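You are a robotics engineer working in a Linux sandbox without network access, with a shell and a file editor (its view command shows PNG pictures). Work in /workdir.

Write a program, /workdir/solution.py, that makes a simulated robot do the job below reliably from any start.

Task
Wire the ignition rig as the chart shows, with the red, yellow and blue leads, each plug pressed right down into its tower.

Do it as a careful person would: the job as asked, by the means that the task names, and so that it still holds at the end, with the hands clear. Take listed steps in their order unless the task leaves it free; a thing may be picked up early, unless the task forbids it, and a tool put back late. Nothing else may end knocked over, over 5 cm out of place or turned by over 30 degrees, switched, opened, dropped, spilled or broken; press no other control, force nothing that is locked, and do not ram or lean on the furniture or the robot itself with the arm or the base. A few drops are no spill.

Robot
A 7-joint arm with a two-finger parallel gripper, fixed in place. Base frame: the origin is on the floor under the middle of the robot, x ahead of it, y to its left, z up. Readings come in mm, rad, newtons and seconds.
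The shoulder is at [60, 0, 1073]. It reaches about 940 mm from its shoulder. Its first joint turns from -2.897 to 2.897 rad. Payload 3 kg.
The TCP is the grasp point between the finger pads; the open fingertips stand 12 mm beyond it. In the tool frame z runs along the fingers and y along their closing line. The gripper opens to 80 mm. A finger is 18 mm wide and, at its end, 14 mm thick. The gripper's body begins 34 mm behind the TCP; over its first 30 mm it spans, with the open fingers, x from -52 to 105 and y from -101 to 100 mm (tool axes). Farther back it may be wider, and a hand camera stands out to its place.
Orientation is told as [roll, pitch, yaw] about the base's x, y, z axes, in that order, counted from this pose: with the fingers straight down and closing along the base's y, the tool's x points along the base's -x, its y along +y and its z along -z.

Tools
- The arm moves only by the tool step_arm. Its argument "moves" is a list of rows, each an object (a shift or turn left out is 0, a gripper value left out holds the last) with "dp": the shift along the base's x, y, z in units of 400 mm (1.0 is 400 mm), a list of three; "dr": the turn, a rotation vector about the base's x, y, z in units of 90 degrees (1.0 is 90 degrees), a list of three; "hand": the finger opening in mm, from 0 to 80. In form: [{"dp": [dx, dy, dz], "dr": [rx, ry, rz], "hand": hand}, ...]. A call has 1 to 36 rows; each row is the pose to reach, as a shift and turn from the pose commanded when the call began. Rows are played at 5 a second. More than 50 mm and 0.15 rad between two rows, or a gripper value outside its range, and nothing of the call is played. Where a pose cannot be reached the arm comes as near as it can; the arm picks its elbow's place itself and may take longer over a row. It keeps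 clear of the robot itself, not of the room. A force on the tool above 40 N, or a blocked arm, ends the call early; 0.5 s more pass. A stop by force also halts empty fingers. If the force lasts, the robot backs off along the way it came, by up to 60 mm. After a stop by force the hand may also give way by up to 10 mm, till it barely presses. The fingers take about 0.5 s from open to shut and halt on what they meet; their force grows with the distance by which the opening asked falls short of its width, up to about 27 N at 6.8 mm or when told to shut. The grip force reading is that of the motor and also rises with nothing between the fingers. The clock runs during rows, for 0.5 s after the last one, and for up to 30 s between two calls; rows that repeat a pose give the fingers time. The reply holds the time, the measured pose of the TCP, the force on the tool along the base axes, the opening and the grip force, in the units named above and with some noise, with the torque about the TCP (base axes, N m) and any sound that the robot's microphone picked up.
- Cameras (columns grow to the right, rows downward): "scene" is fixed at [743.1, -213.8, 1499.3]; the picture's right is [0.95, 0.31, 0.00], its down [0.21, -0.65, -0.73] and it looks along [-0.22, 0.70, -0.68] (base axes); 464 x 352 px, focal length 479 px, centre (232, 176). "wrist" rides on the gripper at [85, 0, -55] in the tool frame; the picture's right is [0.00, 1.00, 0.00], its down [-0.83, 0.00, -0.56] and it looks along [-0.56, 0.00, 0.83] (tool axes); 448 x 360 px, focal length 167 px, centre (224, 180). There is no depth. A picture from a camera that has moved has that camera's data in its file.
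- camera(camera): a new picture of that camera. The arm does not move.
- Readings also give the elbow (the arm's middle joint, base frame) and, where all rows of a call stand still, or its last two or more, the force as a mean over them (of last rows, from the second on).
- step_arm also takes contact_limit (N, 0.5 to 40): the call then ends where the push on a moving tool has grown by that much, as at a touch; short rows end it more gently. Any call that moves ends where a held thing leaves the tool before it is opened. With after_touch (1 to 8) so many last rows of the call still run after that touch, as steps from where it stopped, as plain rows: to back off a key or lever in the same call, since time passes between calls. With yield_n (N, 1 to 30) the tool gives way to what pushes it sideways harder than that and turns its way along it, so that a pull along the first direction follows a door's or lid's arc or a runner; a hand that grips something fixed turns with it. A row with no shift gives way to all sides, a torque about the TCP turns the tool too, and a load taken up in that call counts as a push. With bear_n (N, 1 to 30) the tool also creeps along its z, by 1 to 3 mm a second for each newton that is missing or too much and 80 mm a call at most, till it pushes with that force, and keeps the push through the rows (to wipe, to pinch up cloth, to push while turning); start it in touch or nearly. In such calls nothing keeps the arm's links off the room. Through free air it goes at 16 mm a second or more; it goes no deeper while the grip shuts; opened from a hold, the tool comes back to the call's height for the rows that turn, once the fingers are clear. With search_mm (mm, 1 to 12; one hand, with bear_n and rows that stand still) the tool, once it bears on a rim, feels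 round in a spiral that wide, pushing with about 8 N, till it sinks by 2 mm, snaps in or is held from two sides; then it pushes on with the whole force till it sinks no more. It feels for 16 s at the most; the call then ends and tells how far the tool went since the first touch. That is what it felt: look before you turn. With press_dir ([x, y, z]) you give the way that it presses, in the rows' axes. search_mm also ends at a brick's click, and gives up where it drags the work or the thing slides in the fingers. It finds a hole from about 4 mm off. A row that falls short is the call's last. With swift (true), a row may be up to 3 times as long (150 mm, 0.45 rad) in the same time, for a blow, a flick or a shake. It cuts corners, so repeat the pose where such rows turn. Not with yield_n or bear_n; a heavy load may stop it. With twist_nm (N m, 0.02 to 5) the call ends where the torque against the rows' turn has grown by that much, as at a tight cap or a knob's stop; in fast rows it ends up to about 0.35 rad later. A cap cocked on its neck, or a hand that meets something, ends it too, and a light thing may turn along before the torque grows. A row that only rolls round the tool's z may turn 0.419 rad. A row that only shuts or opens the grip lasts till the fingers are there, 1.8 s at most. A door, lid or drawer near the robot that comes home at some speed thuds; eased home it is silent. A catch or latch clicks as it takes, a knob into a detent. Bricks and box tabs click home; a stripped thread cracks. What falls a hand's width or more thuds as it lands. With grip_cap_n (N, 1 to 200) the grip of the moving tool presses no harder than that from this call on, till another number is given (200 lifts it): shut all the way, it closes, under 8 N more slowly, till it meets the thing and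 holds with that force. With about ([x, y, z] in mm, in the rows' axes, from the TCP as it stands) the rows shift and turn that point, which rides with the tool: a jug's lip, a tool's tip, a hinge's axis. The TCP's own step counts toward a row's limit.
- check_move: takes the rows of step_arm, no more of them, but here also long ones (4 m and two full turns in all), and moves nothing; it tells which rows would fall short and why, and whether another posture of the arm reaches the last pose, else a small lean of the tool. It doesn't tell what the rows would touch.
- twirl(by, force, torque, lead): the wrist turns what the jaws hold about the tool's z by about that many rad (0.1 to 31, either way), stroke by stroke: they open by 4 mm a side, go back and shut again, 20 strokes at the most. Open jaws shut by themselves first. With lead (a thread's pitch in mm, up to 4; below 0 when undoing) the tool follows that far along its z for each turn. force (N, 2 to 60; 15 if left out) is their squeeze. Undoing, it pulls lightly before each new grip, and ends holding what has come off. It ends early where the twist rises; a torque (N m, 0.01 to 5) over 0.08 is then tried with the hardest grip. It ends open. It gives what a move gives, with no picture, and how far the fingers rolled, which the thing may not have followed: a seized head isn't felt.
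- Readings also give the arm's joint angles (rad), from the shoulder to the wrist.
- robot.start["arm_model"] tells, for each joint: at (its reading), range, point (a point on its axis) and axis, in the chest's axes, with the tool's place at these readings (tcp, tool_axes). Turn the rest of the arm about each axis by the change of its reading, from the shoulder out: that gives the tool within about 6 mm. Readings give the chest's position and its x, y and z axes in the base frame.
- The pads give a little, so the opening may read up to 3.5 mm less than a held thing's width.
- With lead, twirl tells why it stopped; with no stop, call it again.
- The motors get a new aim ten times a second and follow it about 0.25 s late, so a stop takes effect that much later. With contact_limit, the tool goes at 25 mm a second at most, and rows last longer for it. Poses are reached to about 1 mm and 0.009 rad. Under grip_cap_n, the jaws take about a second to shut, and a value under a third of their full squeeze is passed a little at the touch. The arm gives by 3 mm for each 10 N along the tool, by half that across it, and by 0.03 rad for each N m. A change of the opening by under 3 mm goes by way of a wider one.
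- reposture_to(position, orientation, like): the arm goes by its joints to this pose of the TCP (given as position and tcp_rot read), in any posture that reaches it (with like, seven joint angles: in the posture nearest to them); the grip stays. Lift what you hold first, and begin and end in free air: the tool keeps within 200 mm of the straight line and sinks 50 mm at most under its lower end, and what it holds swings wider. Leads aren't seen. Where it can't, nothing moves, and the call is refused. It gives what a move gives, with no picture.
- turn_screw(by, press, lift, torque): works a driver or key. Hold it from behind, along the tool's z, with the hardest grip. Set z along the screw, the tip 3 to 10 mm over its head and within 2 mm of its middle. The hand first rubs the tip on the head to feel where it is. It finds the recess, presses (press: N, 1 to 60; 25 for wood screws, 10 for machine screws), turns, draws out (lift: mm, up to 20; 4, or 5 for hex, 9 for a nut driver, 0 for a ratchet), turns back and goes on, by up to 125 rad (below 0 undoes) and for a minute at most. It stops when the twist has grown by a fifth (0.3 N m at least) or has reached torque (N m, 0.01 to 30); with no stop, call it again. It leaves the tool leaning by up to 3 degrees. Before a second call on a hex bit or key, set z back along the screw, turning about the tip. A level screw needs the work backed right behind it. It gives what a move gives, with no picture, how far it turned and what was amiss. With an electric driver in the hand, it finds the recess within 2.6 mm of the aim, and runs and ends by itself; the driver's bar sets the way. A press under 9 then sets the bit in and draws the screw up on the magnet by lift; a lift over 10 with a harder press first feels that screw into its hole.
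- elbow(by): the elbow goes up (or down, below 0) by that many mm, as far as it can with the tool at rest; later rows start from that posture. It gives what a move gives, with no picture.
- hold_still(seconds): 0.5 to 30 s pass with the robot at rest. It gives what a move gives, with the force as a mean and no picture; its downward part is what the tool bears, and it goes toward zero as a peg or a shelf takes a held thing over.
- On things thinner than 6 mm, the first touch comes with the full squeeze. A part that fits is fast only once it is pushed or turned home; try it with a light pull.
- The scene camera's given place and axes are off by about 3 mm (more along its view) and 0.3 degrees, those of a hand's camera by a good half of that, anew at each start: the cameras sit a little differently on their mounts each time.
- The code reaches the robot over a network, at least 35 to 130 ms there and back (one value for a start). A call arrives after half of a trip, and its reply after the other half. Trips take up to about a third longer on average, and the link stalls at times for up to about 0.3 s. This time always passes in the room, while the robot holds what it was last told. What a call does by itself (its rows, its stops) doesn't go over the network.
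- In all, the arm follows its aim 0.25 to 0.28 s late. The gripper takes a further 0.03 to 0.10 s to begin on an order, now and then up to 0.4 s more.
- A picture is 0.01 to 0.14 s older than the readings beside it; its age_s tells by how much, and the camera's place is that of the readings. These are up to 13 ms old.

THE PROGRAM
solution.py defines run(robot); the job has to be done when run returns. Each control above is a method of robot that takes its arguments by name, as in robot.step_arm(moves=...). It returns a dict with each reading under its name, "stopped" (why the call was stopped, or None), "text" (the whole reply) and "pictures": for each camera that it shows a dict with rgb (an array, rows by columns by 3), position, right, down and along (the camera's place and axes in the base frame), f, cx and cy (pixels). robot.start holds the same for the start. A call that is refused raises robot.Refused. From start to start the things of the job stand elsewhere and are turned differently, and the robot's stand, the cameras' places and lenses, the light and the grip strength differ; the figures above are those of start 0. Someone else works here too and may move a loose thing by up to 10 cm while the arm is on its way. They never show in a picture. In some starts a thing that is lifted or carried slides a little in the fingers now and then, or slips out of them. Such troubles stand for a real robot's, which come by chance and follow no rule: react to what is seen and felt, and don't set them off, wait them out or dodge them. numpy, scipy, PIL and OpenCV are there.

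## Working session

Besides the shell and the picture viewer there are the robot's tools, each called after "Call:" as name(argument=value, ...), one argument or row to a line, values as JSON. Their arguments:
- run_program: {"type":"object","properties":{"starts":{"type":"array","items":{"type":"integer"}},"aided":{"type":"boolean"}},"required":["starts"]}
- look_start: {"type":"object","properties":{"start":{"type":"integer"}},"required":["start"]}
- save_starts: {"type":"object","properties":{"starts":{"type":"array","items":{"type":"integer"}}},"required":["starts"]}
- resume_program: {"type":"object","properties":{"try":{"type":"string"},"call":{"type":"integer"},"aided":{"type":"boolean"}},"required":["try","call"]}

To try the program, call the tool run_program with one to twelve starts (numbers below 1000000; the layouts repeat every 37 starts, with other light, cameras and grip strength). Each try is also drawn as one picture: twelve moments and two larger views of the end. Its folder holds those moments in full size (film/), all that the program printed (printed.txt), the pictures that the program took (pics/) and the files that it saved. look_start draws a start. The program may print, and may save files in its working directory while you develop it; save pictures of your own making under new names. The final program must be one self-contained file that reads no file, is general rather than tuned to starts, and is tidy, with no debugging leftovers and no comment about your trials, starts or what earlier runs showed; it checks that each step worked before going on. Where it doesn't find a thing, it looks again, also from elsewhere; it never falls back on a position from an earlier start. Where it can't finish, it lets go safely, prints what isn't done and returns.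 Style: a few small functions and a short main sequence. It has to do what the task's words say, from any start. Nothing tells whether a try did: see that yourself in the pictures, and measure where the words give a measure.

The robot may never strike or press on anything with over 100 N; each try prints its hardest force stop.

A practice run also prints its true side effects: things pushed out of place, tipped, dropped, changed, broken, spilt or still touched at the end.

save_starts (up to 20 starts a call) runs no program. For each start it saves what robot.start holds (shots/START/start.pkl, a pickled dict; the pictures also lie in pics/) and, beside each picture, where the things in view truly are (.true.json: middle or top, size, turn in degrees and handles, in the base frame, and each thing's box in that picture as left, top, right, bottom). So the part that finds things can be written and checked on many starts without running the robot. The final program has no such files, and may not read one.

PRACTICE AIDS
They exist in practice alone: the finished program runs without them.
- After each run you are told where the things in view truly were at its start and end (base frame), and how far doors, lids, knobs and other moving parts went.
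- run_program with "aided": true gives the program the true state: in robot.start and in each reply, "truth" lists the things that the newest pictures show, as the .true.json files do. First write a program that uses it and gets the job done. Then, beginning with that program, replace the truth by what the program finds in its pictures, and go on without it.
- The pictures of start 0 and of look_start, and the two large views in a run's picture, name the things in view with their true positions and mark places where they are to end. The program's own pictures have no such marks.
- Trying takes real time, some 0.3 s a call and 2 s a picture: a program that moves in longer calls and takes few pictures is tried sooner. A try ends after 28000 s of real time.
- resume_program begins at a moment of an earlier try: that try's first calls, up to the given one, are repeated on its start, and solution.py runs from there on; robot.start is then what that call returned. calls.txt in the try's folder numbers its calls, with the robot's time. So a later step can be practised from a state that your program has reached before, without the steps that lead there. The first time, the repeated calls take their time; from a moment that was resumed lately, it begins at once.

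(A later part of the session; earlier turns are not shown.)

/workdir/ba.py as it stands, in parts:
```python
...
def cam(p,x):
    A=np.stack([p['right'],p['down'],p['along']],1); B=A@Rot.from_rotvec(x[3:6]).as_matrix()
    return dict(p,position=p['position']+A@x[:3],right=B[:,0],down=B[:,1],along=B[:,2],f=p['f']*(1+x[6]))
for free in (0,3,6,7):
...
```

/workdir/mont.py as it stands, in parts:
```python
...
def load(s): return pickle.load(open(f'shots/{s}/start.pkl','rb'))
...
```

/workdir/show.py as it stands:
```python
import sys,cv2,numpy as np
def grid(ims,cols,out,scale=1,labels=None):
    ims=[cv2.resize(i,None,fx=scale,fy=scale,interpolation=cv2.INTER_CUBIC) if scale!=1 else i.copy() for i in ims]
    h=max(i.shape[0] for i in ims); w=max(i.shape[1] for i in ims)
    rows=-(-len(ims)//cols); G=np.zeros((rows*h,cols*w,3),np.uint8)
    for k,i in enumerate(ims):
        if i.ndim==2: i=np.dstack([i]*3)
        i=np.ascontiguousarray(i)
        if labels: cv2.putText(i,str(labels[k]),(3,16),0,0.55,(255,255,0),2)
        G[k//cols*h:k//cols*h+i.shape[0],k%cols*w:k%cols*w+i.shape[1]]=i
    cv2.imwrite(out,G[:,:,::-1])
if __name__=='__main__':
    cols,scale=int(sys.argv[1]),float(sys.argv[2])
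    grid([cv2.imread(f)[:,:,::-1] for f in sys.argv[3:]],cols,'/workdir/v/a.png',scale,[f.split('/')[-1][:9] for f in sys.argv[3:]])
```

View /workdir/v/a.png

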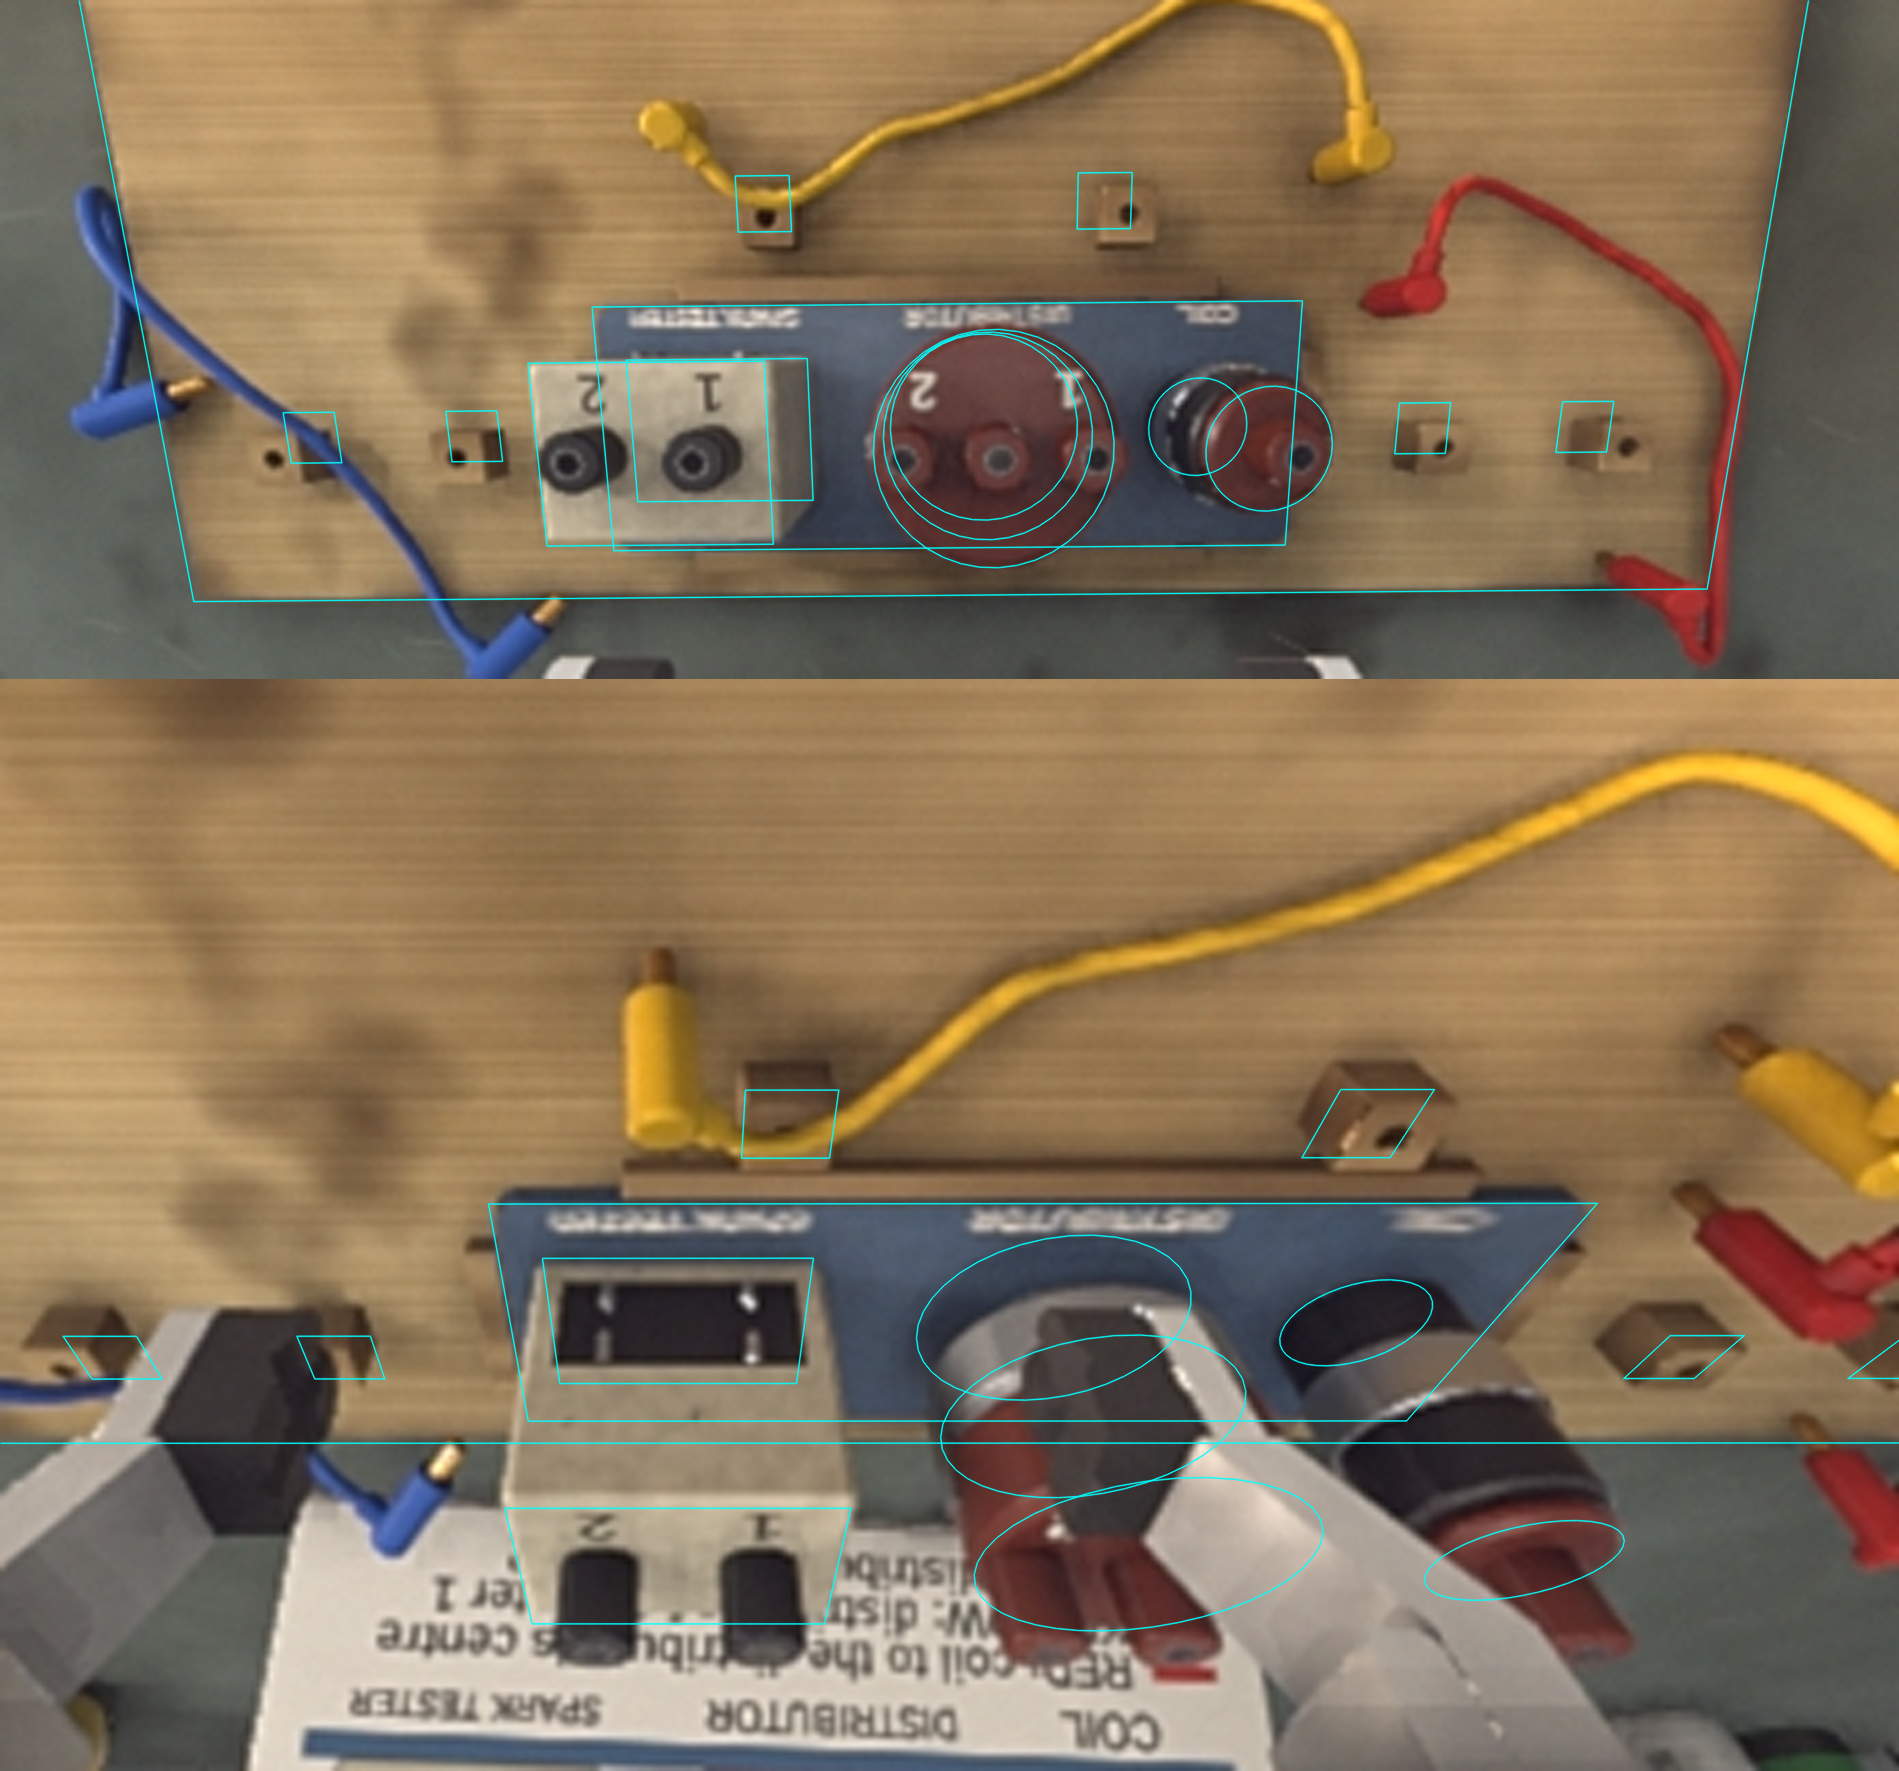

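```bash
cd /workdir; mkdir -p src; cat > src/a_head.py <<'E'
"""Wires the ignition rig: finds each plug with the hand camera and presses it into its tower.

Lengths are in mm and angles in degrees. A pose is a 4 x 4 matrix. The rig's frame has x along the
row of towers (coil to tester), y towards the chart and z = 0 at the towers' tops. A plug's frame
has its origin where the pin leaves the boot, z up the boot and x along the cable's outlet.
"""
import cv2
import numpy as np
from scipy import ndimage
from scipy.optimize import least_squares, minimize
from scipy.spatial import cKDTree
from scipy.spatial.transform import Rotation

TOWERS = {'coil': -112, 'distributor 1': -47, 'distributor centre': -16, 'distributor 2': 15,
          'tester 1': 82, 'tester 2': 122}
BOARD, BENCH = -100, -114
USUAL_TOWER_HEIGHT = 855

# Solids of the rig and its board: (x, y, half length, half width, corner radius, top).
SOLIDS = np.array(
    [(x, 0, 10, 10, 10, 0) for x in TOWERS.values()]
    + [(-112, 0, 26, 26, 26, -23), (-16, 0, 43, 43, 43, -20), (103, 0, 41, 32, 0, -20),
       (0, 0, 155, 55, 0, -94), (0, 0, 120, 67, 0, -90), (0, 0, 167, 32, 0, -90), (0, -75, 360, 155, 0, BOARD)]
    + [(x, y, 11, 11, 0, -82) for x, y in ((-290, 10), (-212, 10), (-75, -90), (75, -90), (212, 10), (290, 10))],
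    float)

SHOULDER = np.array([60., 0, 1073])
DOWN = np.diag([-1., 1, -1])


# ---------------------------------------------------------------- geometry

def turn(axis, degrees):
    """Rotation matrices about 'x', 'y' or 'z'."""
    return Rotation.from_rotvec(np.multiply.outer(np.radians(degrees), np.eye(3)['xyz'.index(axis)])).as_matrix()


def pose(place=(0, 0, 0), axes=np.eye(3)):
    place = np.asarray(place, float)
    result = np.zeros(np.broadcast_shapes(place.shape[:-1], axes.shape[:-2]) + (4, 4))
    result[..., :3, :3], result[..., :3, 3], result[..., 3, 3] = axes, place, 1
    return result


def apply(frame, points):
    """Points of a frame (or of each of many frames) in its parent's coordinates."""
    points = np.asarray(points, float)
    shift = frame[..., :3, 3] if points.ndim == 1 else frame[..., None, :3, 3]
    return points @ np.swapaxes(frame[..., :3, :3], -1, -2) + shift


def grid(*axes):
    return np.stack(np.meshgrid(*axes, indexing='ij'), -1).reshape(-1, len(axes)).astype(float)


def ring(radius, count, z=0):
    a = np.arange(count) * 2 * np.pi / count
    return np.stack([radius * np.cos(a), radius * np.sin(a), np.full(count, float(z))], 1)


def wrap(degrees, middle=0):
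    return (degrees - middle + 180) % 360 - 180 + middle


def bearing(vector):
    return np.degrees(np.arctan2(vector[..., 1], vector[..., 0]))


def project(picture, points):
    """Pixel columns, rows and depths of points given in the base frame."""
    axes = np.array([picture['right'], picture['down'], picture['along']])
    local = (points - picture['position']) @ axes.T
    depth = np.maximum(local[..., 2], 1)
    return (picture['cx'] - .5 + picture['f'] * local[..., 0] / depth,
            picture['cy'] - .5 + picture['f'] * local[..., 1] / depth, depth)


def sample(image, column, row, outside=0.):
    """The image's values between pixels."""
    return ndimage.map_coordinates(image, [row, column], order=1, cval=outside)


# ---------------------------------------------------------------- finding the rig

def log_colours(rgb):
    """Redness, blueness and (weighted down) brightness: light and colour cast only shift them."""
    r, g, b = np.moveaxis(np.log(np.asarray(rgb, np.float32) + 8), -1, 0)
    return np.stack([r - g, b - g, .3 * g])


def rig_frames(guesses):
    return pose(guesses[..., :3], turn('z', guesses[..., 3]))


def rig_likeness(picture, guesses):
    """Correlation of the picture with the colours of the rig's parts, for guesses (x, y, z, yaw)."""
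    maroon, cream, steel_blue, wood = (120, 58, 54), (190, 180, 155), (75, 92, 120), (175, 142, 98)
    parts = [(np.vstack([ring(33, 12, -20), ring(15, 6, -20)]) + (-16, 0, 0), maroon),
             (ring(11, 6, -20) + (-112, 0, 0), maroon),
             (grid([70, 86, 103, 120, 136], [-24, 24], [-20]), cream),
             (grid([-145, -75, 45], [-45, 45], [-94]), steel_blue),
             (grid(np.arange(-140, 141, 28), [-44], [-94]), steel_blue),
             (grid(np.arange(-180, 181, 60), [-190, -130, -76], [BOARD]), wood),
             (grid([-250, -185, 185, 250], [-30, 50], [BOARD]), wood)]
    points = np.vstack([p for p, _ in parts])
    wanted = log_colours(np.vstack([np.tile(c, (len(p), 1)) for p, c in parts]))
    wanted -= wanted.mean(1, keepdims=True)
    column, row, _ = project(picture, apply(rig_frames(guesses), points))
    seen = np.stack([sample(plane, column, row) for plane in log_colours(picture['rgb'])], 1)
    seen -= seen.mean(2, keepdims=True)
    return (seen * wanted).sum((1, 2)) / np.linalg.norm(wanted) / (np.linalg.norm(seen, axis=(1, 2)) + .1)


def rig_roughly(picture):
    """The best guess (x, y, z, yaw) of the rig in one picture and its likeness."""
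    places = grid(np.arange(-300, 950, 12), np.arange(-950, 950, 12), [USUAL_TOWER_HEIGHT])
    redness = cv2.GaussianBlur(log_colours(picture['rgb'])[0], (0, 0), 4)
    places = places[np.argsort(-sample(redness, *project(picture, places - (0, 0, 20))[:2], -1))[:250]]
    yaws = np.arange(0, 360, 6)
    guesses = np.array([[*(p + shift), yaw] for yaw, shift in zip(yaws, turn('z', yaws) @ (16, 0, 0)) for p in places])
    best = guesses[rig_likeness(picture, guesses).argmax()]
    guesses = best + grid(np.arange(-14, 15, 2), np.arange(-14, 15, 2), [0], np.arange(-6, 7))
    likeness = rig_likeness(picture, guesses)
    return guesses[likeness.argmax()], likeness.max()
E
cat > t_rig.py <<'E'
exec(open('src/a_head.py').read())
import pickle,json,time
for s in range(37):
    st=pickle.load(open(f'shots/{s}/start.pkl','rb'))
    d=json.load(open(f'shots/{s}/pics/000_scene.true.json'))['things']+json.load(open(f'shots/{s}/pics/000_wrist.true.json'))['things']
    tr=[np.r_[np.array(t['centre'])+turn('z',t['yaw'])@(0,75,99),t['yaw']] for t in d if t['name']=='ignition board']
    t=time.time(); g,l=rig_roughly(st['pictures']['scene']); g[3]=wrap(g[3])
    print(s,g.round(),round(l,2),(g-tr[0]).round() if tr else '',round(time.time()-t,1))
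E
python3 t_rig.py
```

```text
0 [609. 447. 855. -52.] 0.86  0.4
1 [ 704. -108.  855.  -90.] 0.88  0.4
2 [491. 406. 855. -48.] 0.86  0.4
3 [590. 393. 855. -46.] 0.85 [ 5. -4.  0. -1.] 0.4
4 [556. 427. 855. -42.] 0.8  0.4
5 [552. 301. 855. -40.] 0.8 [ 13. -10.   0.   4.] 0.4
6 [ 400. -529.  855. -135.] 0.74 [-5. -5.  0.  0.] 0.4
7 [646. 200. 855. -90.] 0.87 [-1. -1.  0.  0.] 0.4
8 [518. 481. 855. -45.] 0.86 [-8.  6.  0. -1.] 0.3
9 [593. 493. 855. -37.] 0.89 [-4.  2.  0.  3.] 0.3
10 [612. 449. 855. -46.] 0.89 [ 8.  0.  0. -1.] 0.4
11 [397. 437. 855. -37.] 0.85 [-1. -1.  0.  4.] 0.3
12 [609. 380. 855. -46.] 0.88 [-0. -3.  0. -3.] 0.4
13 [485. 484. 855. -49.] 0.84 [  7. -14.   0.  -4.] 0.4
14 [520. 483. 855. -45.] 0.92  0.3
15 [480. 417. 855. -37.] 0.78 [ 15. -20.   0.   5.] 0.3
16 [530. 371. 855. -41.] 0.86 [-6. -6.  0.  0.] 0.3
17 [463. 450. 855. -47.] 0.82 [ 13. -11.   0.   0.] 0.3
18 [516. 393. 855. -44.] 0.84 [ 11. -15.   0.   1.] 0.3
19 [510. 421. 855. -42.] 0.83 [ 9. -3.  0.  0.] 0.4
20 [440. 435. 855. -43.] 0.78 [ 2. -4.  0.  3.] 0.3
21 [610. 365. 855. -39.] 0.84  0.3
22 [524. 527. 855. -39.] 0.79 [ 2. -1.  0.  6.] 0.3
23 [488. 585. 855. -44.] 0.81  0.3
24 [525. 328. 855. -49.] 0.8 [1. 5. 0. 0.] 0.4
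25 [483. 508. 855. -48.] 0.86 [-3. -0.  0. -1.] 0.4
26 [448. 531. 855. -43.] 0.88  0.3
27 [450. 469. 855. -42.] 0.78 [11.  0.  0.  3.] 0.4
28 [608. 263. 855. -42.] 0.82 [ 10. -19.   0.   3.] 0.4
29 [429. 518. 855. -48.] 0.79 [ 3. -3.  0. -1.] 0.3
30 [538. 395. 855. -40.] 0.89 [ 2. 12.  0.  1.] 0.3
31 [477. 461. 855. -37.] 0.81  0.4
32 [588. 276. 855. -94.] 0.83  0.3
33 [575. 474. 855. -47.] 0.83 [ 21. -18.   0.  -2.] 0.4
34 [600. -62. 855. -92.] 0.85 [-1. -6.  0. -1.] 0.3
35 [302. 596. 855.   1.] 0.8 [19. -5.  0.  3.] 0.3
36 [740. -30. 855. -89.] 0.85  0.3
```

```bash
cd /workdir; cat > t_hand.py <<'E'
exec(open('src/a_head.py').read())
import pickle
from show import grid as G
def box(x,y,z):
    P=grid(x,y,z); return [(P[i],P[j]) for i in range(8) for j in range(i) if (i^j) in (1,2,4)]
E=box([-32,32],[-101,101],[-34,-100])+box([-52,-30],[-20,20],[-34,-70])+box([75,115],[-16,16],[-45,-88])+box([-9,9],[40,54],[12,-6])+box([-9,9],[-40,-54],[12,-6])+box([-10,10],[40,66],[-34,-25])+box([-10,10],[-40,-66],[-34,-25])+box([-45,45],[-45,45],[-100,-207])
ims=[]
for s in (6,7,5,3,16,17):
    st=pickle.load(open(f'shots/{s}/start.pkl','rb')); p=st['pictures']['scene']; T=pose(st['position'],DOWN)
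    c,r,d=project(p,apply(T,np.array([20,0,-80.]))); k=2.0*d/p['f']
    M=np.array([[k,0,320-k*c],[0,k,300-k*r]]); im=cv2.warpAffine(p['rgb'],M,(640,520),flags=cv2.INTER_CUBIC)
    for e in E:
        c,r,_=project(p,apply(T,np.array(e))); q=(np.stack([c,r,c*0+1],1)@M.T).astype(int)
        cv2.line(im,tuple(q[0]),tuple(q[1]),(255,0,0),1,cv2.LINE_AA)
    ims.append(im)
G(ims,3,'v/a.png')
E
python3 t_hand.py
```

```text
(no output)
```

View /workdir/v/a.png

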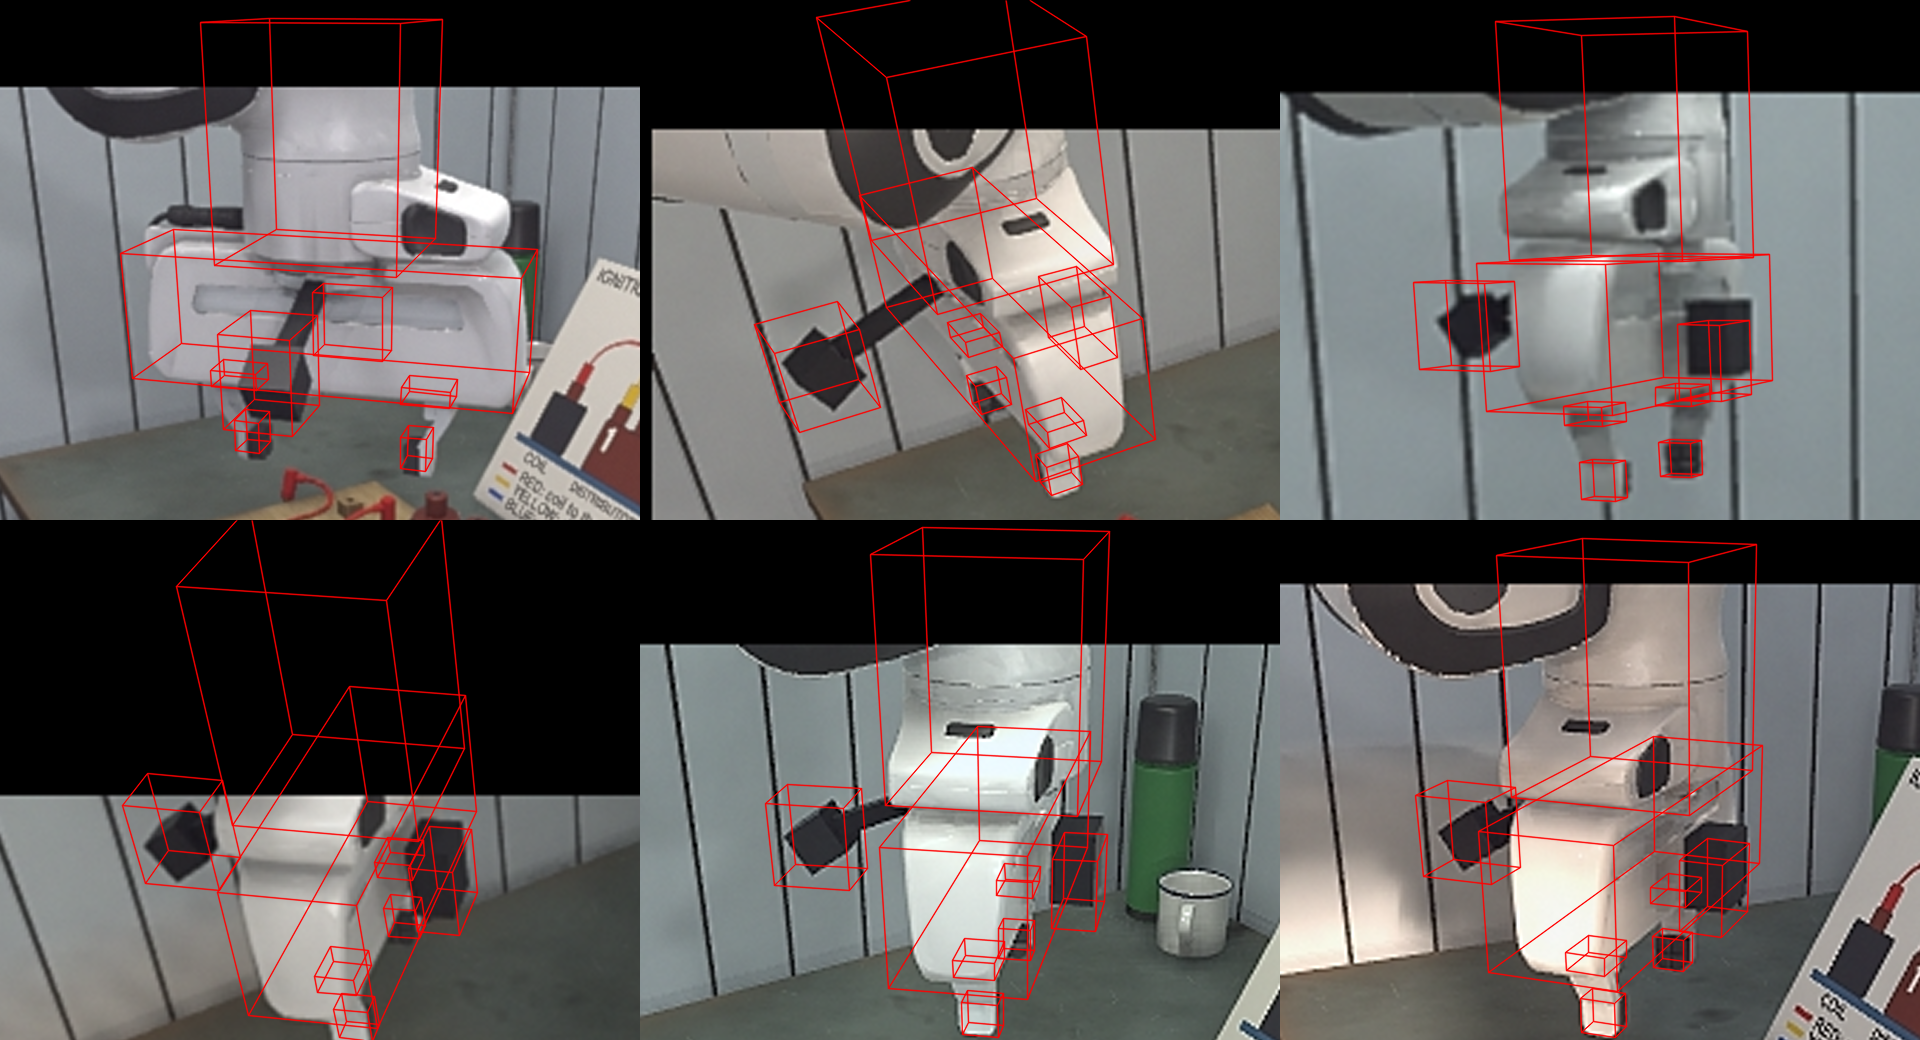

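```bash
cd /workdir; cat > src/d_arm.py <<'E'


# ---------------------------------------------------------------- the arm

class Trouble(Exception):
    """A step did not work out."""


def split(axes):
    """A tool's orientation as a lean (rotation vector) after a yaw about the vertical."""
    z = axes[..., :, 2]
    across = np.cross((0, 0, -1), z)
    size = np.linalg.norm(across, axis=-1, keepdims=True)
    lean = across / np.maximum(size, 1e-9) * np.arctan2(size, -z[..., 2:])
    return lean, bearing((Rotation.from_rotvec(-lean).as_matrix() @ axes @ DOWN)[..., :, 0])


def wrist_yaw(tool):
    """The tool's yaw, unwrapped so that it can be interpolated within the last joint's range."""
    return wrap(split(tool[..., :3, :3])[1], bearing(apply(tool, (0, 0, -207)) - SHOULDER) + 45)


def strain(tool):
    """Zero where the arm reaches a pose with ease, above one where it can't."""
    flange = apply(tool, (0, 0, -207)) - SHOULDER
    along = (flange * tool[..., :3, 2]).sum(-1)
    stretch = np.hypot(np.sqrt((flange ** 2).sum(-1) - along ** 2) - 88, along)
    twist = abs(wrist_yaw(tool) - bearing(flange) - 45)
    return np.maximum.reduce([(stretch - 680) / 32, (300 - stretch) / 50, (twist - 130) / 25, 0 * twist])


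def between(start, end, step):
    """Poses from start (left out) to end, at most step mm and step / 3 rad per 100 apart."""
    ends = np.array([[*t[:3, 3], *split(t[:3, :3])[0], wrist_yaw(t)] for t in (start, end)])
    change = ends[1] - ends[0]
    angle = np.linalg.norm(change[3:6]) + np.radians(abs(change[6]))
    count = int(max(np.linalg.norm(change[:3]) / step, angle / min(.13, step * .006))) + 1
    rows = np.linspace(*ends, count + 1)[1:]
    return list(pose(rows[:, :3], Rotation.from_rotvec(rows[:, 3:6]).as_matrix() @ turn('z', rows[:, 6]) @ DOWN))


def raised(tool, height):
    return pose((0, 0, height)) @ tool


class Arm:
    """Moves the tool through absolute poses and keeps the newest readings."""

    def __init__(self, robot):
        self.robot, self.reading = robot, robot.start
        self.aim = self.tool
        self.camera_shift = np.zeros(3)

    @property
    def tool(self):
        axes = Rotation.from_euler('xyz', self.reading['tcp_rot']).as_matrix() @ DOWN
        return pose(self.reading['position'], axes)

    def rows(self, poses):
        return [{'dp': ((p[:3, 3] - self.aim[:3, 3]) / 400).tolist(),
                 'dr': (Rotation.from_matrix(p[:3, :3] @ self.aim[:3, :3].T).as_rotvec() / (np.pi / 2)).tolist()}
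                for p in poses]

    def route(self, goals, step):
        poses = [self.aim]
        for goal in goals:
            poses += between(poses[-1], goal, step)
        return poses[1:]

    def play(self, poses, hand=None, **options):
        """One call of step_arm; true if it ran to its end."""
        rows = [row if hand is None else dict(row, hand=hand) for row in self.rows(poses)]
        self.reading = self.robot.step_arm(moves=rows, **options)
        astray = np.linalg.norm(self.tool[:3, 3] - poses[-1][:3, 3]) > 5
        self.aim = self.tool if self.reading['stopped'] or astray else poses[-1]
        return not self.reading['stopped']

    def move(self, *goals, step=40, **options):
        poses = self.route(goals, step)
        return all(self.play(poses[i:i + 36], **options) for i in range(0, len(poses), 36))

    def picture(self, camera='wrist'):
        picture = self.robot.camera(camera=camera)['pictures'][camera]
        return dict(picture, tool=self.tool, opening=self.reading['gripper_width'])
E
cat > src/x_collect.py <<'E'

def run(robot):
    import pickle
    arm=Arm(robot); log=[]
    g,l=rig_roughly(robot.start['pictures']['scene']); rig=rig_frames(g)
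    def shot(tag):
        r=robot.camera(camera='wrist'); log.append(dict(r['pictures']['wrist'],tool=arm.tool,opening=arm.reading['gripper_width'],truth=r.get('truth'),tag=tag))
    def view(focus,off,height):
        az=bearing(focus-SHOULDER)
        for lean in (0,12,24,36):
            R=turn('z',az)@turn('y',-lean)@turn('z',off)@DOWN
            d=R@(-.5,0,.866); cam=focus-d*((height+60-focus[2])/-d[2])
            T=pose(cam-R@(85,0,-55),R); T[2,3]=max(T[2,3],height)
            if strain(T)<.5: return T
    arm.move(raised(arm.aim,0))
    for k,f in enumerate(((-270,0,-85),(0,-90,-85),(270,0,-85))):
        for off in ((-70,0,70) if k%2==0 else (100,45,-10,-70)):
            T=view(apply(rig,f),off,965)
            if T is not None: arm.move(T); shot(k)
    pickle.dump(dict(g=g,log=log,scene=robot.start['pictures']['scene']),open('log.pkl','wb'))
E
cat src/a_head.py src/d_arm.py src/x_collect.py > solution.py
```

```text
(no output)
```

Call:
run_program(
  starts=[0,4,6,7,10,12,20,22,30,31,33,35],
  aided=true,
)

```text
start 0: the program ran to its end; ended at 29 s after 21 calls; force stops 0; side effects: none; picture: runs/008_start0/film.png
truly, at the start (base frame, mm): red lead middle [599.0, 649.0, 783.0]; red plug middle [532.0, 693.0, 753.0], turned -34.0 degrees; red plug middle [508.0, 630.0, 763.0], turned 24.0 degrees; yellow lead middle [477.0, 348.0, 772.0]; yellow plug middle [406.0, 474.0, 778.0], turned -61.0 degrees; yellow plug middle [588.0, 328.0, 782.0], turned -139.0 degrees; blue lead middle [780.0, 306.0, 778.0]; blue plug middle [761.0, 433.0, 762.0], turned -165.0 degrees; blue plug middle [816.0, 282.0, 772.0], turned 2.0 degrees
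truly, at the end (base frame, mm): red lead middle [599.0, 649.0, 783.0]; red plug middle [532.0, 693.0, 753.0], turned -34.0 degrees; yellow lead middle [477.0, 348.0, 772.0]; yellow plug middle [406.0, 474.0, 778.0], turned -61.0 degrees; yellow plug middle [588.0, 328.0, 782.0], turned -139.0 degrees; blue lead middle [780.0, 306.0, 778.0]; blue plug middle [761.0, 433.0, 762.0], turned -165.0 degrees; blue plug middle [816.0, 282.0, 772.0], turned 2.0 degrees; ignition rig middle [608.0, 446.0, 804.0], turned -49.0 degrees; ignition board middle [552.0, 396.0, 756.0], turned -49.0 degrees

start 4: the program ran to its end; ended at 28 s after 21 calls; force stops 0; side effects: none; picture: runs/008_start4/film.png
truly, at the start (base frame, mm): red lead middle [309.0, 554.0, 770.0]; red plug middle [321.0, 661.0, 782.0], turned -136.0 degrees; red plug middle [390.0, 611.0, 778.0], turned -96.0 degrees; yellow lead middle [526.0, 384.0, 786.0]; yellow plug middle [382.0, 439.0, 778.0], turned -5.0 degrees; yellow plug middle [578.0, 294.0, 778.0], turned 31.0 degrees; blue lead middle [737.0, 367.0, 776.0]; blue plug middle [735.0, 424.0, 753.0], turned -26.0 degrees; blue plug middle [782.0, 345.0, 765.0], turned 92.0 degrees
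truly, at the end (base frame, mm): red lead middle [309.0, 554.0, 770.0]; red plug middle [321.0, 661.0, 782.0], turned -136.0 degrees; red plug middle [390.0, 611.0, 778.0], turned -96.0 degrees; yellow lead middle [526.0, 384.0, 786.0]; yellow plug middle [382.0, 439.0, 778.0], turned -5.0 degrees; yellow plug middle [578.0, 294.0, 778.0], turned 31.0 degrees; blue lead middle [737.0, 367.0, 776.0]; blue plug middle [735.0, 424.0, 753.0], turned -26.0 degrees; blue plug middle [782.0, 345.0, 765.0], turned 92.0 degrees; ignition rig middle [543.0, 444.0, 804.0], turned -41.0 degrees; ignition board middle [493.0, 388.0, 756.0], turned -41.0 degrees

start 6: the program ran to its end; ended at 28 s after 21 calls; force stops 0; side effects: none; picture: runs/008_start6/film.png
truly, at the start (base frame, mm): red lead middle [549.0, -284.0, 767.0]; red plug middle [645.0, -248.0, 763.0], turned -83.0 degrees; red plug middle [561.0, -376.0, 782.0], turned 134.0 degrees; yellow lead middle [397.0, -353.0, 777.0]; yellow plug middle [431.0, -299.0, 761.0], turned 72.0 degrees; yellow plug middle [339.0, -497.0, 769.0], turned 64.0 degrees; blue lead middle [196.0, -667.0, 769.0]; blue plug middle [285.0, -708.0, 778.0], turned -170.0 degrees; blue plug middle [243.0, -740.0, 778.0], turned 114.0 degrees; ignition board middle [352.0, -471.0, 756.0], turned -135.0 degrees; ignition rig middle [405.0, -524.0, 804.0], turned -135.0 degrees
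truly, at the end (base frame, mm): red lead middle [549.0, -284.0, 767.0]; red plug middle [645.0, -248.0, 763.0], turned -83.0 degrees; red plug middle [561.0, -376.0, 782.0], turned 134.0 degrees; yellow lead middle [397.0, -353.0, 777.0]; yellow plug middle [431.0, -299.0, 761.0], turned 72.0 degrees; yellow plug middle [339.0, -497.0, 769.0], turned 64.0 degrees; blue lead middle [196.0, -667.0, 769.0]; blue plug middle [285.0, -708.0, 778.0], turned -170.0 degrees; blue plug middle [243.0, -740.0, 778.0], turned 114.0 degrees; ignition rig middle [405.0, -524.0, 804.0], turned -135.0 degrees; ignition board middle [352.0, -471.0, 756.0], turned -135.0 degrees

start 7: the program ran to its end; ended at 26 s after 21 calls; force stops 0; side effects: none; picture: runs/008_start7/film.png
truly, at the start (base frame, mm): red lead middle [622.0, 470.0, 766.0]; red plug middle [596.0, 575.0, 759.0], turned -107.0 degrees; red plug middle [684.0, 492.0, 763.0], turned 21.0 degrees; yellow lead middle [529.0, 219.0, 758.0]; yellow plug middle [546.0, 350.0, 767.0], turned 101.0 degrees; yellow plug middle [541.0, 74.0, 768.0], turned -145.0 degrees; blue lead middle [774.0, -30.0, 752.0]; blue plug middle [735.0, 68.0, 760.0], turned 62.0 degrees; blue plug middle [735.0, -127.0, 760.0], turned -73.0 degrees; ignition board middle [572.0, 201.0, 756.0], turned -90.0 degrees; ignition rig middle [647.0, 201.0, 804.0], turned -90.0 degrees
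truly, at the end (base frame, mm): red lead middle [622.0, 470.0, 766.0]; red plug middle [596.0, 575.0, 759.0], turned -107.0 degrees; yellow lead middle [529.0, 219.0, 758.0]; yellow plug middle [546.0, 350.0, 767.0], turned 101.0 degrees; yellow plug middle [541.0, 74.0, 768.0], turned -145.0 degrees; blue lead middle [774.0, -30.0, 752.0]; blue plug middle [735.0, 68.0, 760.0], turned 62.0 degrees; blue plug middle [735.0, -127.0, 760.0], turned -73.0 degrees; ignition rig middle [647.0, 201.0, 804.0], turned -90.0 degrees; ignition board middle [572.0, 201.0, 756.0], turned -90.0 degrees

start 10: the program ran to its end; ended at 26 s after 21 calls; force stops 0; side effects: none; picture: runs/008_start10/film.png
truly, at the start (base frame, mm): red lead middle [449.0, 689.0, 762.0]; red plug middle [438.0, 757.0, 760.0], turned -50.0 degrees; red plug middle [512.0, 688.0, 761.0], turned 68.0 degrees; yellow lead middle [490.0, 368.0, 758.0]; yellow plug middle [402.0, 452.0, 766.0], turned 133.0 degrees; yellow plug middle [571.0, 269.0, 776.0], turned -29.0 degrees; blue lead middle [767.0, 299.0, 764.0]; blue plug middle [808.0, 389.0, 765.0], turned -89.0 degrees; blue plug middle [846.0, 346.0, 761.0], turned -159.0 degrees; ignition board middle [551.0, 396.0, 756.0], turned -45.0 degrees; ignition rig middle [604.0, 449.0, 804.0], turned -45.0 degrees
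truly, at the end (base frame, mm): red lead middle [449.0, 689.0, 762.0]; red plug middle [438.0, 757.0, 760.0], turned -50.0 degrees; red plug middle [512.0, 688.0, 761.0], turned 68.0 degrees; yellow lead middle [490.0, 368.0, 758.0]; yellow plug middle [402.0, 452.0, 766.0], turned 133.0 degrees; yellow plug middle [571.0, 269.0, 776.0], turned -29.0 degrees; blue lead middle [767.0, 299.0, 764.0]; blue plug middle [808.0, 389.0, 765.0], turned -89.0 degrees; blue plug middle [846.0, 346.0, 761.0], turned -159.0 degrees; ignition rig middle [604.0, 449.0, 804.0], turned -45.0 degrees; ignition board middle [551.0, 396.0, 756.0], turned -45.0 degrees

start 12: the program ran to its end; ended at 27 s after 21 calls; force stops 0; side effects: none; picture: runs/008_start12/film.png
truly, at the start (base frame, mm): red lead middle [389.0, 566.0, 767.0]; red plug middle [384.0, 646.0, 778.0], turned -155.0 degrees; red plug middle [528.0, 594.0, 758.0], turned 180.0 degrees; yellow lead middle [490.0, 338.0, 768.0]; yellow plug middle [424.0, 437.0, 778.0], turned -167.0 degrees; yellow plug middle [587.0, 292.0, 778.0], turned -73.0 degrees; blue lead middle [812.0, 212.0, 772.0]; blue plug middle [841.0, 264.0, 769.0], turned -122.0 degrees; blue plug middle [866.0, 231.0, 761.0], turned 78.0 degrees; ignition board middle [558.0, 328.0, 756.0], turned -43.0 degrees
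truly, at the end (base frame, mm): red lead middle [390.0, 554.0, 766.0]; yellow lead middle [490.0, 338.0, 768.0]; yellow plug middle [424.0, 437.0, 778.0], turned -167.0 degrees; yellow plug middle [587.0, 292.0, 778.0], turned -73.0 degrees; blue lead middle [812.0, 212.0, 772.0]; blue plug middle [841.0, 264.0, 769.0], turned -122.0 degrees; blue plug middle [866.0, 231.0, 761.0], turned 78.0 degrees; ignition rig middle [610.0, 382.0, 804.0], turned -43.0 degrees; ignition board middle [558.0, 328.0, 756.0], turned -43.0 degrees; wiring chart middle [829.0, 517.0, 873.0], turned -43.0 degrees

start 20: the program ran to its end; ended at 26 s after 21 calls; force stops 0; side effects: none; picture: runs/008_start20/film.png
truly, at the start (base frame, mm): red lead middle [287.0, 598.0, 768.0]; red plug middle [301.0, 664.0, 777.0], turned 13.0 degrees; red plug middle [336.0, 640.0, 778.0], turned -111.0 degrees; yellow lead middle [364.0, 307.0, 772.0]; yellow plug middle [318.0, 428.0, 782.0], turned -135.0 degrees; yellow plug middle [452.0, 276.0, 779.0], turned -81.0 degrees; blue lead middle [639.0, 201.0, 763.0]; blue plug middle [608.0, 332.0, 778.0], turned -165.0 degrees; blue plug middle [733.0, 171.0, 762.0], turned -47.0 degrees; ignition rig middle [438.0, 439.0, 804.0], turned -46.0 degrees; ignition board middle [384.0, 387.0, 756.0], turned -46.0 degrees
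truly, at the end (base frame, mm): red lead middle [287.0, 598.0, 768.0]; red plug middle [301.0, 664.0, 777.0], turned 13.0 degrees; red plug middle [336.0, 640.0, 778.0], turned -111.0 degrees; yellow lead middle [364.0, 307.0, 772.0]; yellow plug middle [318.0, 428.0, 782.0], turned -135.0 degrees; yellow plug middle [452.0, 276.0, 779.0], turned -81.0 degrees; blue lead middle [639.0, 201.0, 763.0]; blue plug middle [608.0, 332.0, 778.0], turned -165.0 degrees; blue plug middle [733.0, 171.0, 762.0], turned -47.0 degrees; ignition rig middle [438.0, 439.0, 804.0], turned -46.0 degrees; ignition board middle [384.0, 387.0, 756.0], turned -46.0 degrees; wiring chart middle [619.0, 603.0, 873.0], turned -57.0 degrees

start 22: the program ran to its end; ended at 30 s after 21 calls; force stops 0; side effects: none; picture: runs/008_start22/film.png
truly, at the start (base frame, mm): red lead middle [261.0, 716.0, 764.0]; red plug middle [268.0, 776.0, 775.0], turned 112.0 degrees; yellow lead middle [457.0, 437.0, 763.0]; yellow plug middle [326.0, 491.0, 769.0], turned 81.0 degrees; yellow plug middle [559.0, 388.0, 765.0], turned -14.0 degrees; blue lead middle [673.0, 361.0, 775.0]; blue plug middle [687.0, 437.0, 777.0], turned 15.0 degrees; blue plug middle [722.0, 244.0, 778.0], turned 115.0 degrees; ignition board middle [469.0, 475.0, 756.0], turned -45.0 degrees
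truly, at the end (base frame, mm): red lead middle [261.0, 716.0, 764.0]; red plug middle [268.0, 776.0, 775.0], turned 112.0 degrees; yellow lead middle [457.0, 437.0, 763.0]; yellow plug middle [326.0, 491.0, 769.0], turned 81.0 degrees; yellow plug middle [559.0, 388.0, 765.0], turned -14.0 degrees; blue lead middle [673.0, 361.0, 775.0]; blue plug middle [687.0, 437.0, 777.0], turned 15.0 degrees; blue plug middle [722.0, 244.0, 778.0], turned 115.0 degrees; ignition rig middle [522.0, 528.0, 804.0], turned -45.0 degrees; ignition board middle [469.0, 475.0, 756.0], turned -45.0 degrees

start 30: the program ran to its end; ended at 25 s after 21 calls; force stops 0; side effects: none; picture: runs/008_start30/film.png
truly, at the start (base frame, mm): red lead middle [389.0, 537.0, 788.0]; red plug middle [327.0, 666.0, 763.0], turned -53.0 degrees; red plug middle [434.0, 558.0, 768.0], turned -71.0 degrees; yellow lead middle [440.0, 285.0, 772.0]; yellow plug middle [359.0, 357.0, 778.0], turned 46.0 degrees; yellow plug middle [531.0, 264.0, 782.0], turned -131.0 degrees; blue lead middle [682.0, 227.0, 772.0]; blue plug middle [727.0, 319.0, 778.0], turned 164.0 degrees; blue plug middle [808.0, 193.0, 778.0], turned -168.0 degrees; ignition rig middle [537.0, 383.0, 804.0], turned -41.0 degrees; ignition board middle [487.0, 327.0, 756.0], turned -41.0 degrees
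truly, at the end (base frame, mm): red lead middle [389.0, 537.0, 788.0]; red plug middle [327.0, 666.0, 763.0], turned -53.0 degrees; yellow lead middle [440.0, 285.0, 772.0]; yellow plug middle [359.0, 357.0, 778.0], turned 46.0 degrees; yellow plug middle [531.0, 264.0, 782.0], turned -131.0 degrees; blue lead middle [682.0, 227.0, 772.0]; blue plug middle [727.0, 319.0, 778.0], turned 164.0 degrees; blue plug middle [808.0, 193.0, 778.0], turned -168.0 degrees; ignition rig middle [537.0, 383.0, 804.0], turned -41.0 degrees; ignition board middle [487.0, 327.0, 756.0], turned -41.0 degrees; wiring chart middle [785.0, 534.0, 873.0], turned -48.0 degrees

start 31: the program ran to its end; ended at 27 s after 21 calls; force stops 0; side effects: none; picture: runs/008_start31/film.png
truly, at the start (base frame, mm): red lead middle [223.0, 524.0, 768.0]; red plug middle [280.0, 640.0, 776.0], turned -60.0 degrees; red plug middle [279.0, 494.0, 778.0], turned -135.0 degrees; yellow lead middle [344.0, 332.0, 766.0]; yellow plug middle [276.0, 404.0, 778.0], turned -146.0 degrees; yellow plug middle [451.0, 270.0, 773.0], turned 61.0 degrees; blue lead middle [616.0, 302.0, 771.0]; blue plug middle [600.0, 353.0, 778.0], turned 32.0 degrees; blue plug middle [682.0, 356.0, 776.0], turned -150.0 degrees
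truly, at the end (base frame, mm): red lead middle [223.0, 524.0, 768.0]; red plug middle [280.0, 640.0, 776.0], turned -60.0 degrees; red plug middle [279.0, 494.0, 778.0], turned -135.0 degrees; yellow lead middle [344.0, 332.0, 766.0]; yellow plug middle [276.0, 404.0, 778.0], turned -146.0 degrees; yellow plug middle [451.0, 270.0, 773.0], turned 61.0 degrees; blue lead middle [616.0, 302.0, 771.0]; blue plug middle [600.0, 353.0, 778.0], turned 32.0 degrees; blue plug middle [682.0, 356.0, 776.0], turned -150.0 degrees; ignition rig middle [462.0, 469.0, 804.0], turned -40.0 degrees; wiring chart middle [697.0, 614.0, 873.0], turned -39.0 degrees; ignition board middle [415.0, 411.0, 756.0], turned -40.0 degrees; ear defenders middle [1100.0, 407.0, 781.0], turned -65.0 degrees

start 33: the program ran to its end; ended at 26 s after 21 calls; force stops 0; side effects: none; picture: runs/008_start33/film.png
truly, at the start (base frame, mm): red lead middle [348.0, 631.0, 771.0]; red plug middle [412.0, 709.0, 778.0], turned -59.0 degrees; red plug middle [405.0, 648.0, 782.0], turned -135.0 degrees; yellow lead middle [497.0, 437.0, 768.0]; yellow plug middle [347.0, 464.0, 769.0], turned 29.0 degrees; yellow plug middle [581.0, 348.0, 770.0], turned 23.0 degrees; blue lead middle [742.0, 381.0, 767.0]; blue plug middle [743.0, 444.0, 765.0], turned -169.0 degrees; blue plug middle [831.0, 368.0, 761.0], turned 72.0 degrees; ignition board middle [501.0, 439.0, 756.0], turned -45.0 degrees; ignition rig middle [554.0, 492.0, 804.0], turned -45.0 degrees
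truly, at the end (base frame, mm): red lead middle [348.0, 631.0, 771.0]; red plug middle [412.0, 709.0, 778.0], turned -59.0 degrees; yellow lead middle [497.0, 437.0, 768.0]; yellow plug middle [347.0, 464.0, 769.0], turned 29.0 degrees; yellow plug middle [581.0, 348.0, 770.0], turned 23.0 degrees; blue lead middle [742.0, 381.0, 767.0]; blue plug middle [743.0, 444.0, 765.0], turned -169.0 degrees; blue plug middle [831.0, 368.0, 761.0], turned 72.0 degrees; ignition rig middle [554.0, 492.0, 804.0], turned -45.0 degrees; ignition board middle [501.0, 439.0, 756.0], turned -45.0 degrees

start 35: the program ran to its end; ended at 27 s after 21 calls; force stops 0; side effects: none; picture: runs/008_start35/film.png
truly, at the start (base frame, mm): red plug middle [-50.0, 665.0, 770.0], turned 93.0 degrees; yellow lead middle [304.0, 415.0, 772.0]; yellow plug middle [204.0, 509.0, 782.0], turned -91.0 degrees; yellow plug middle [409.0, 432.0, 778.0], turned -80.0 degrees; blue lead middle [511.0, 556.0, 767.0]; blue plug middle [499.0, 624.0, 783.0], turned 54.0 degrees; blue plug middle [611.0, 511.0, 773.0], turned -162.0 degrees; ignition board middle [280.0, 526.0, 756.0], turned -2.0 degrees
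truly, at the end (base frame, mm): red lead middle [79.0, 681.0, 769.0]; red plug middle [-50.0, 665.0, 770.0], turned 93.0 degrees; yellow lead middle [304.0, 415.0, 772.0]; yellow plug middle [204.0, 509.0, 782.0], turned -91.0 degrees; yellow plug middle [409.0, 432.0, 778.0], turned -80.0 degrees; blue lead middle [511.0, 556.0, 767.0]; blue plug middle [499.0, 624.0, 783.0], turned 54.0 degrees; blue plug middle [611.0, 511.0, 773.0], turned -162.0 degrees; ignition rig middle [282.0, 601.0, 804.0], turned -2.0 degrees; ignition board middle [280.0, 526.0, 756.0], turned -2.0 degrees; wiring chart middle [333.0, 874.0, 873.0], turned 17.0 degrees
```

```bash
cd /workdir; cat > t_data.py <<'E'
exec(open('src/a_head.py').read())
import pickle,glob
from show import grid as G
ims=[]
for f in sorted(glob.glob('runs/0*/log.pkl'))[3:]:
    D=pickle.load(open(f,'rb')); T={t['name']:t for l in D['log'] for t in l['truth']}
    r=T['ignition rig']; c=T.get('wiring chart')
    print(f,len(D['log']),c and ((np.array(c['centre'])-r['centre'])@turn('z',r['yaw'])).round(),c and c['yaw']-r['yaw'],[k for k in T if 'plug' not in k and 'lead' not in k and 'ign' not in k])
    ims.append(D['log'][4]['rgb'])
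G(ims,4,'v/a.png')
E
python3 t_data.py
```

```text
runs/008_start0/log.pkl 10 [-119.  237.   69.] 7.0 ['wiring chart']
runs/008_start10/log.pkl 10 [-30. 275.  69.] 10.0 ['wiring chart']
runs/008_start12/log.pkl 10 [ 68. 248.  69.] 0.0 ['wiring chart']
runs/008_start20/log.pkl 10 [  8. 244.  69.] -11.0 ['wiring chart']
runs/008_start22/log.pkl 10 [-133.  260.   69.] -1.0 ['wiring chart']
runs/008_start30/log.pkl 10 [ 88. 277.  69.] -7.0 ['wiring chart']
runs/008_start31/log.pkl 10 [ 87. 262.  69.] 1.0 ['wiring chart', 'ear defenders']
runs/008_start33/log.pkl 10 [-155.  223.   69.] -1.0 ['wiring chart']
runs/008_start35/log.pkl 10 [ 41. 275.  69.] 19.0 ['wiring chart']
runs/008_start4/log.pkl 10 [-56. 287.  69.] 1.0 ['wiring chart']
runs/008_start6/log.pkl 10 [-65. 245.  69.] -5.0 ['wiring chart']
runs/008_start7/log.pkl 10 [-97. 244.  69.] -5.0 ['wiring chart']
```

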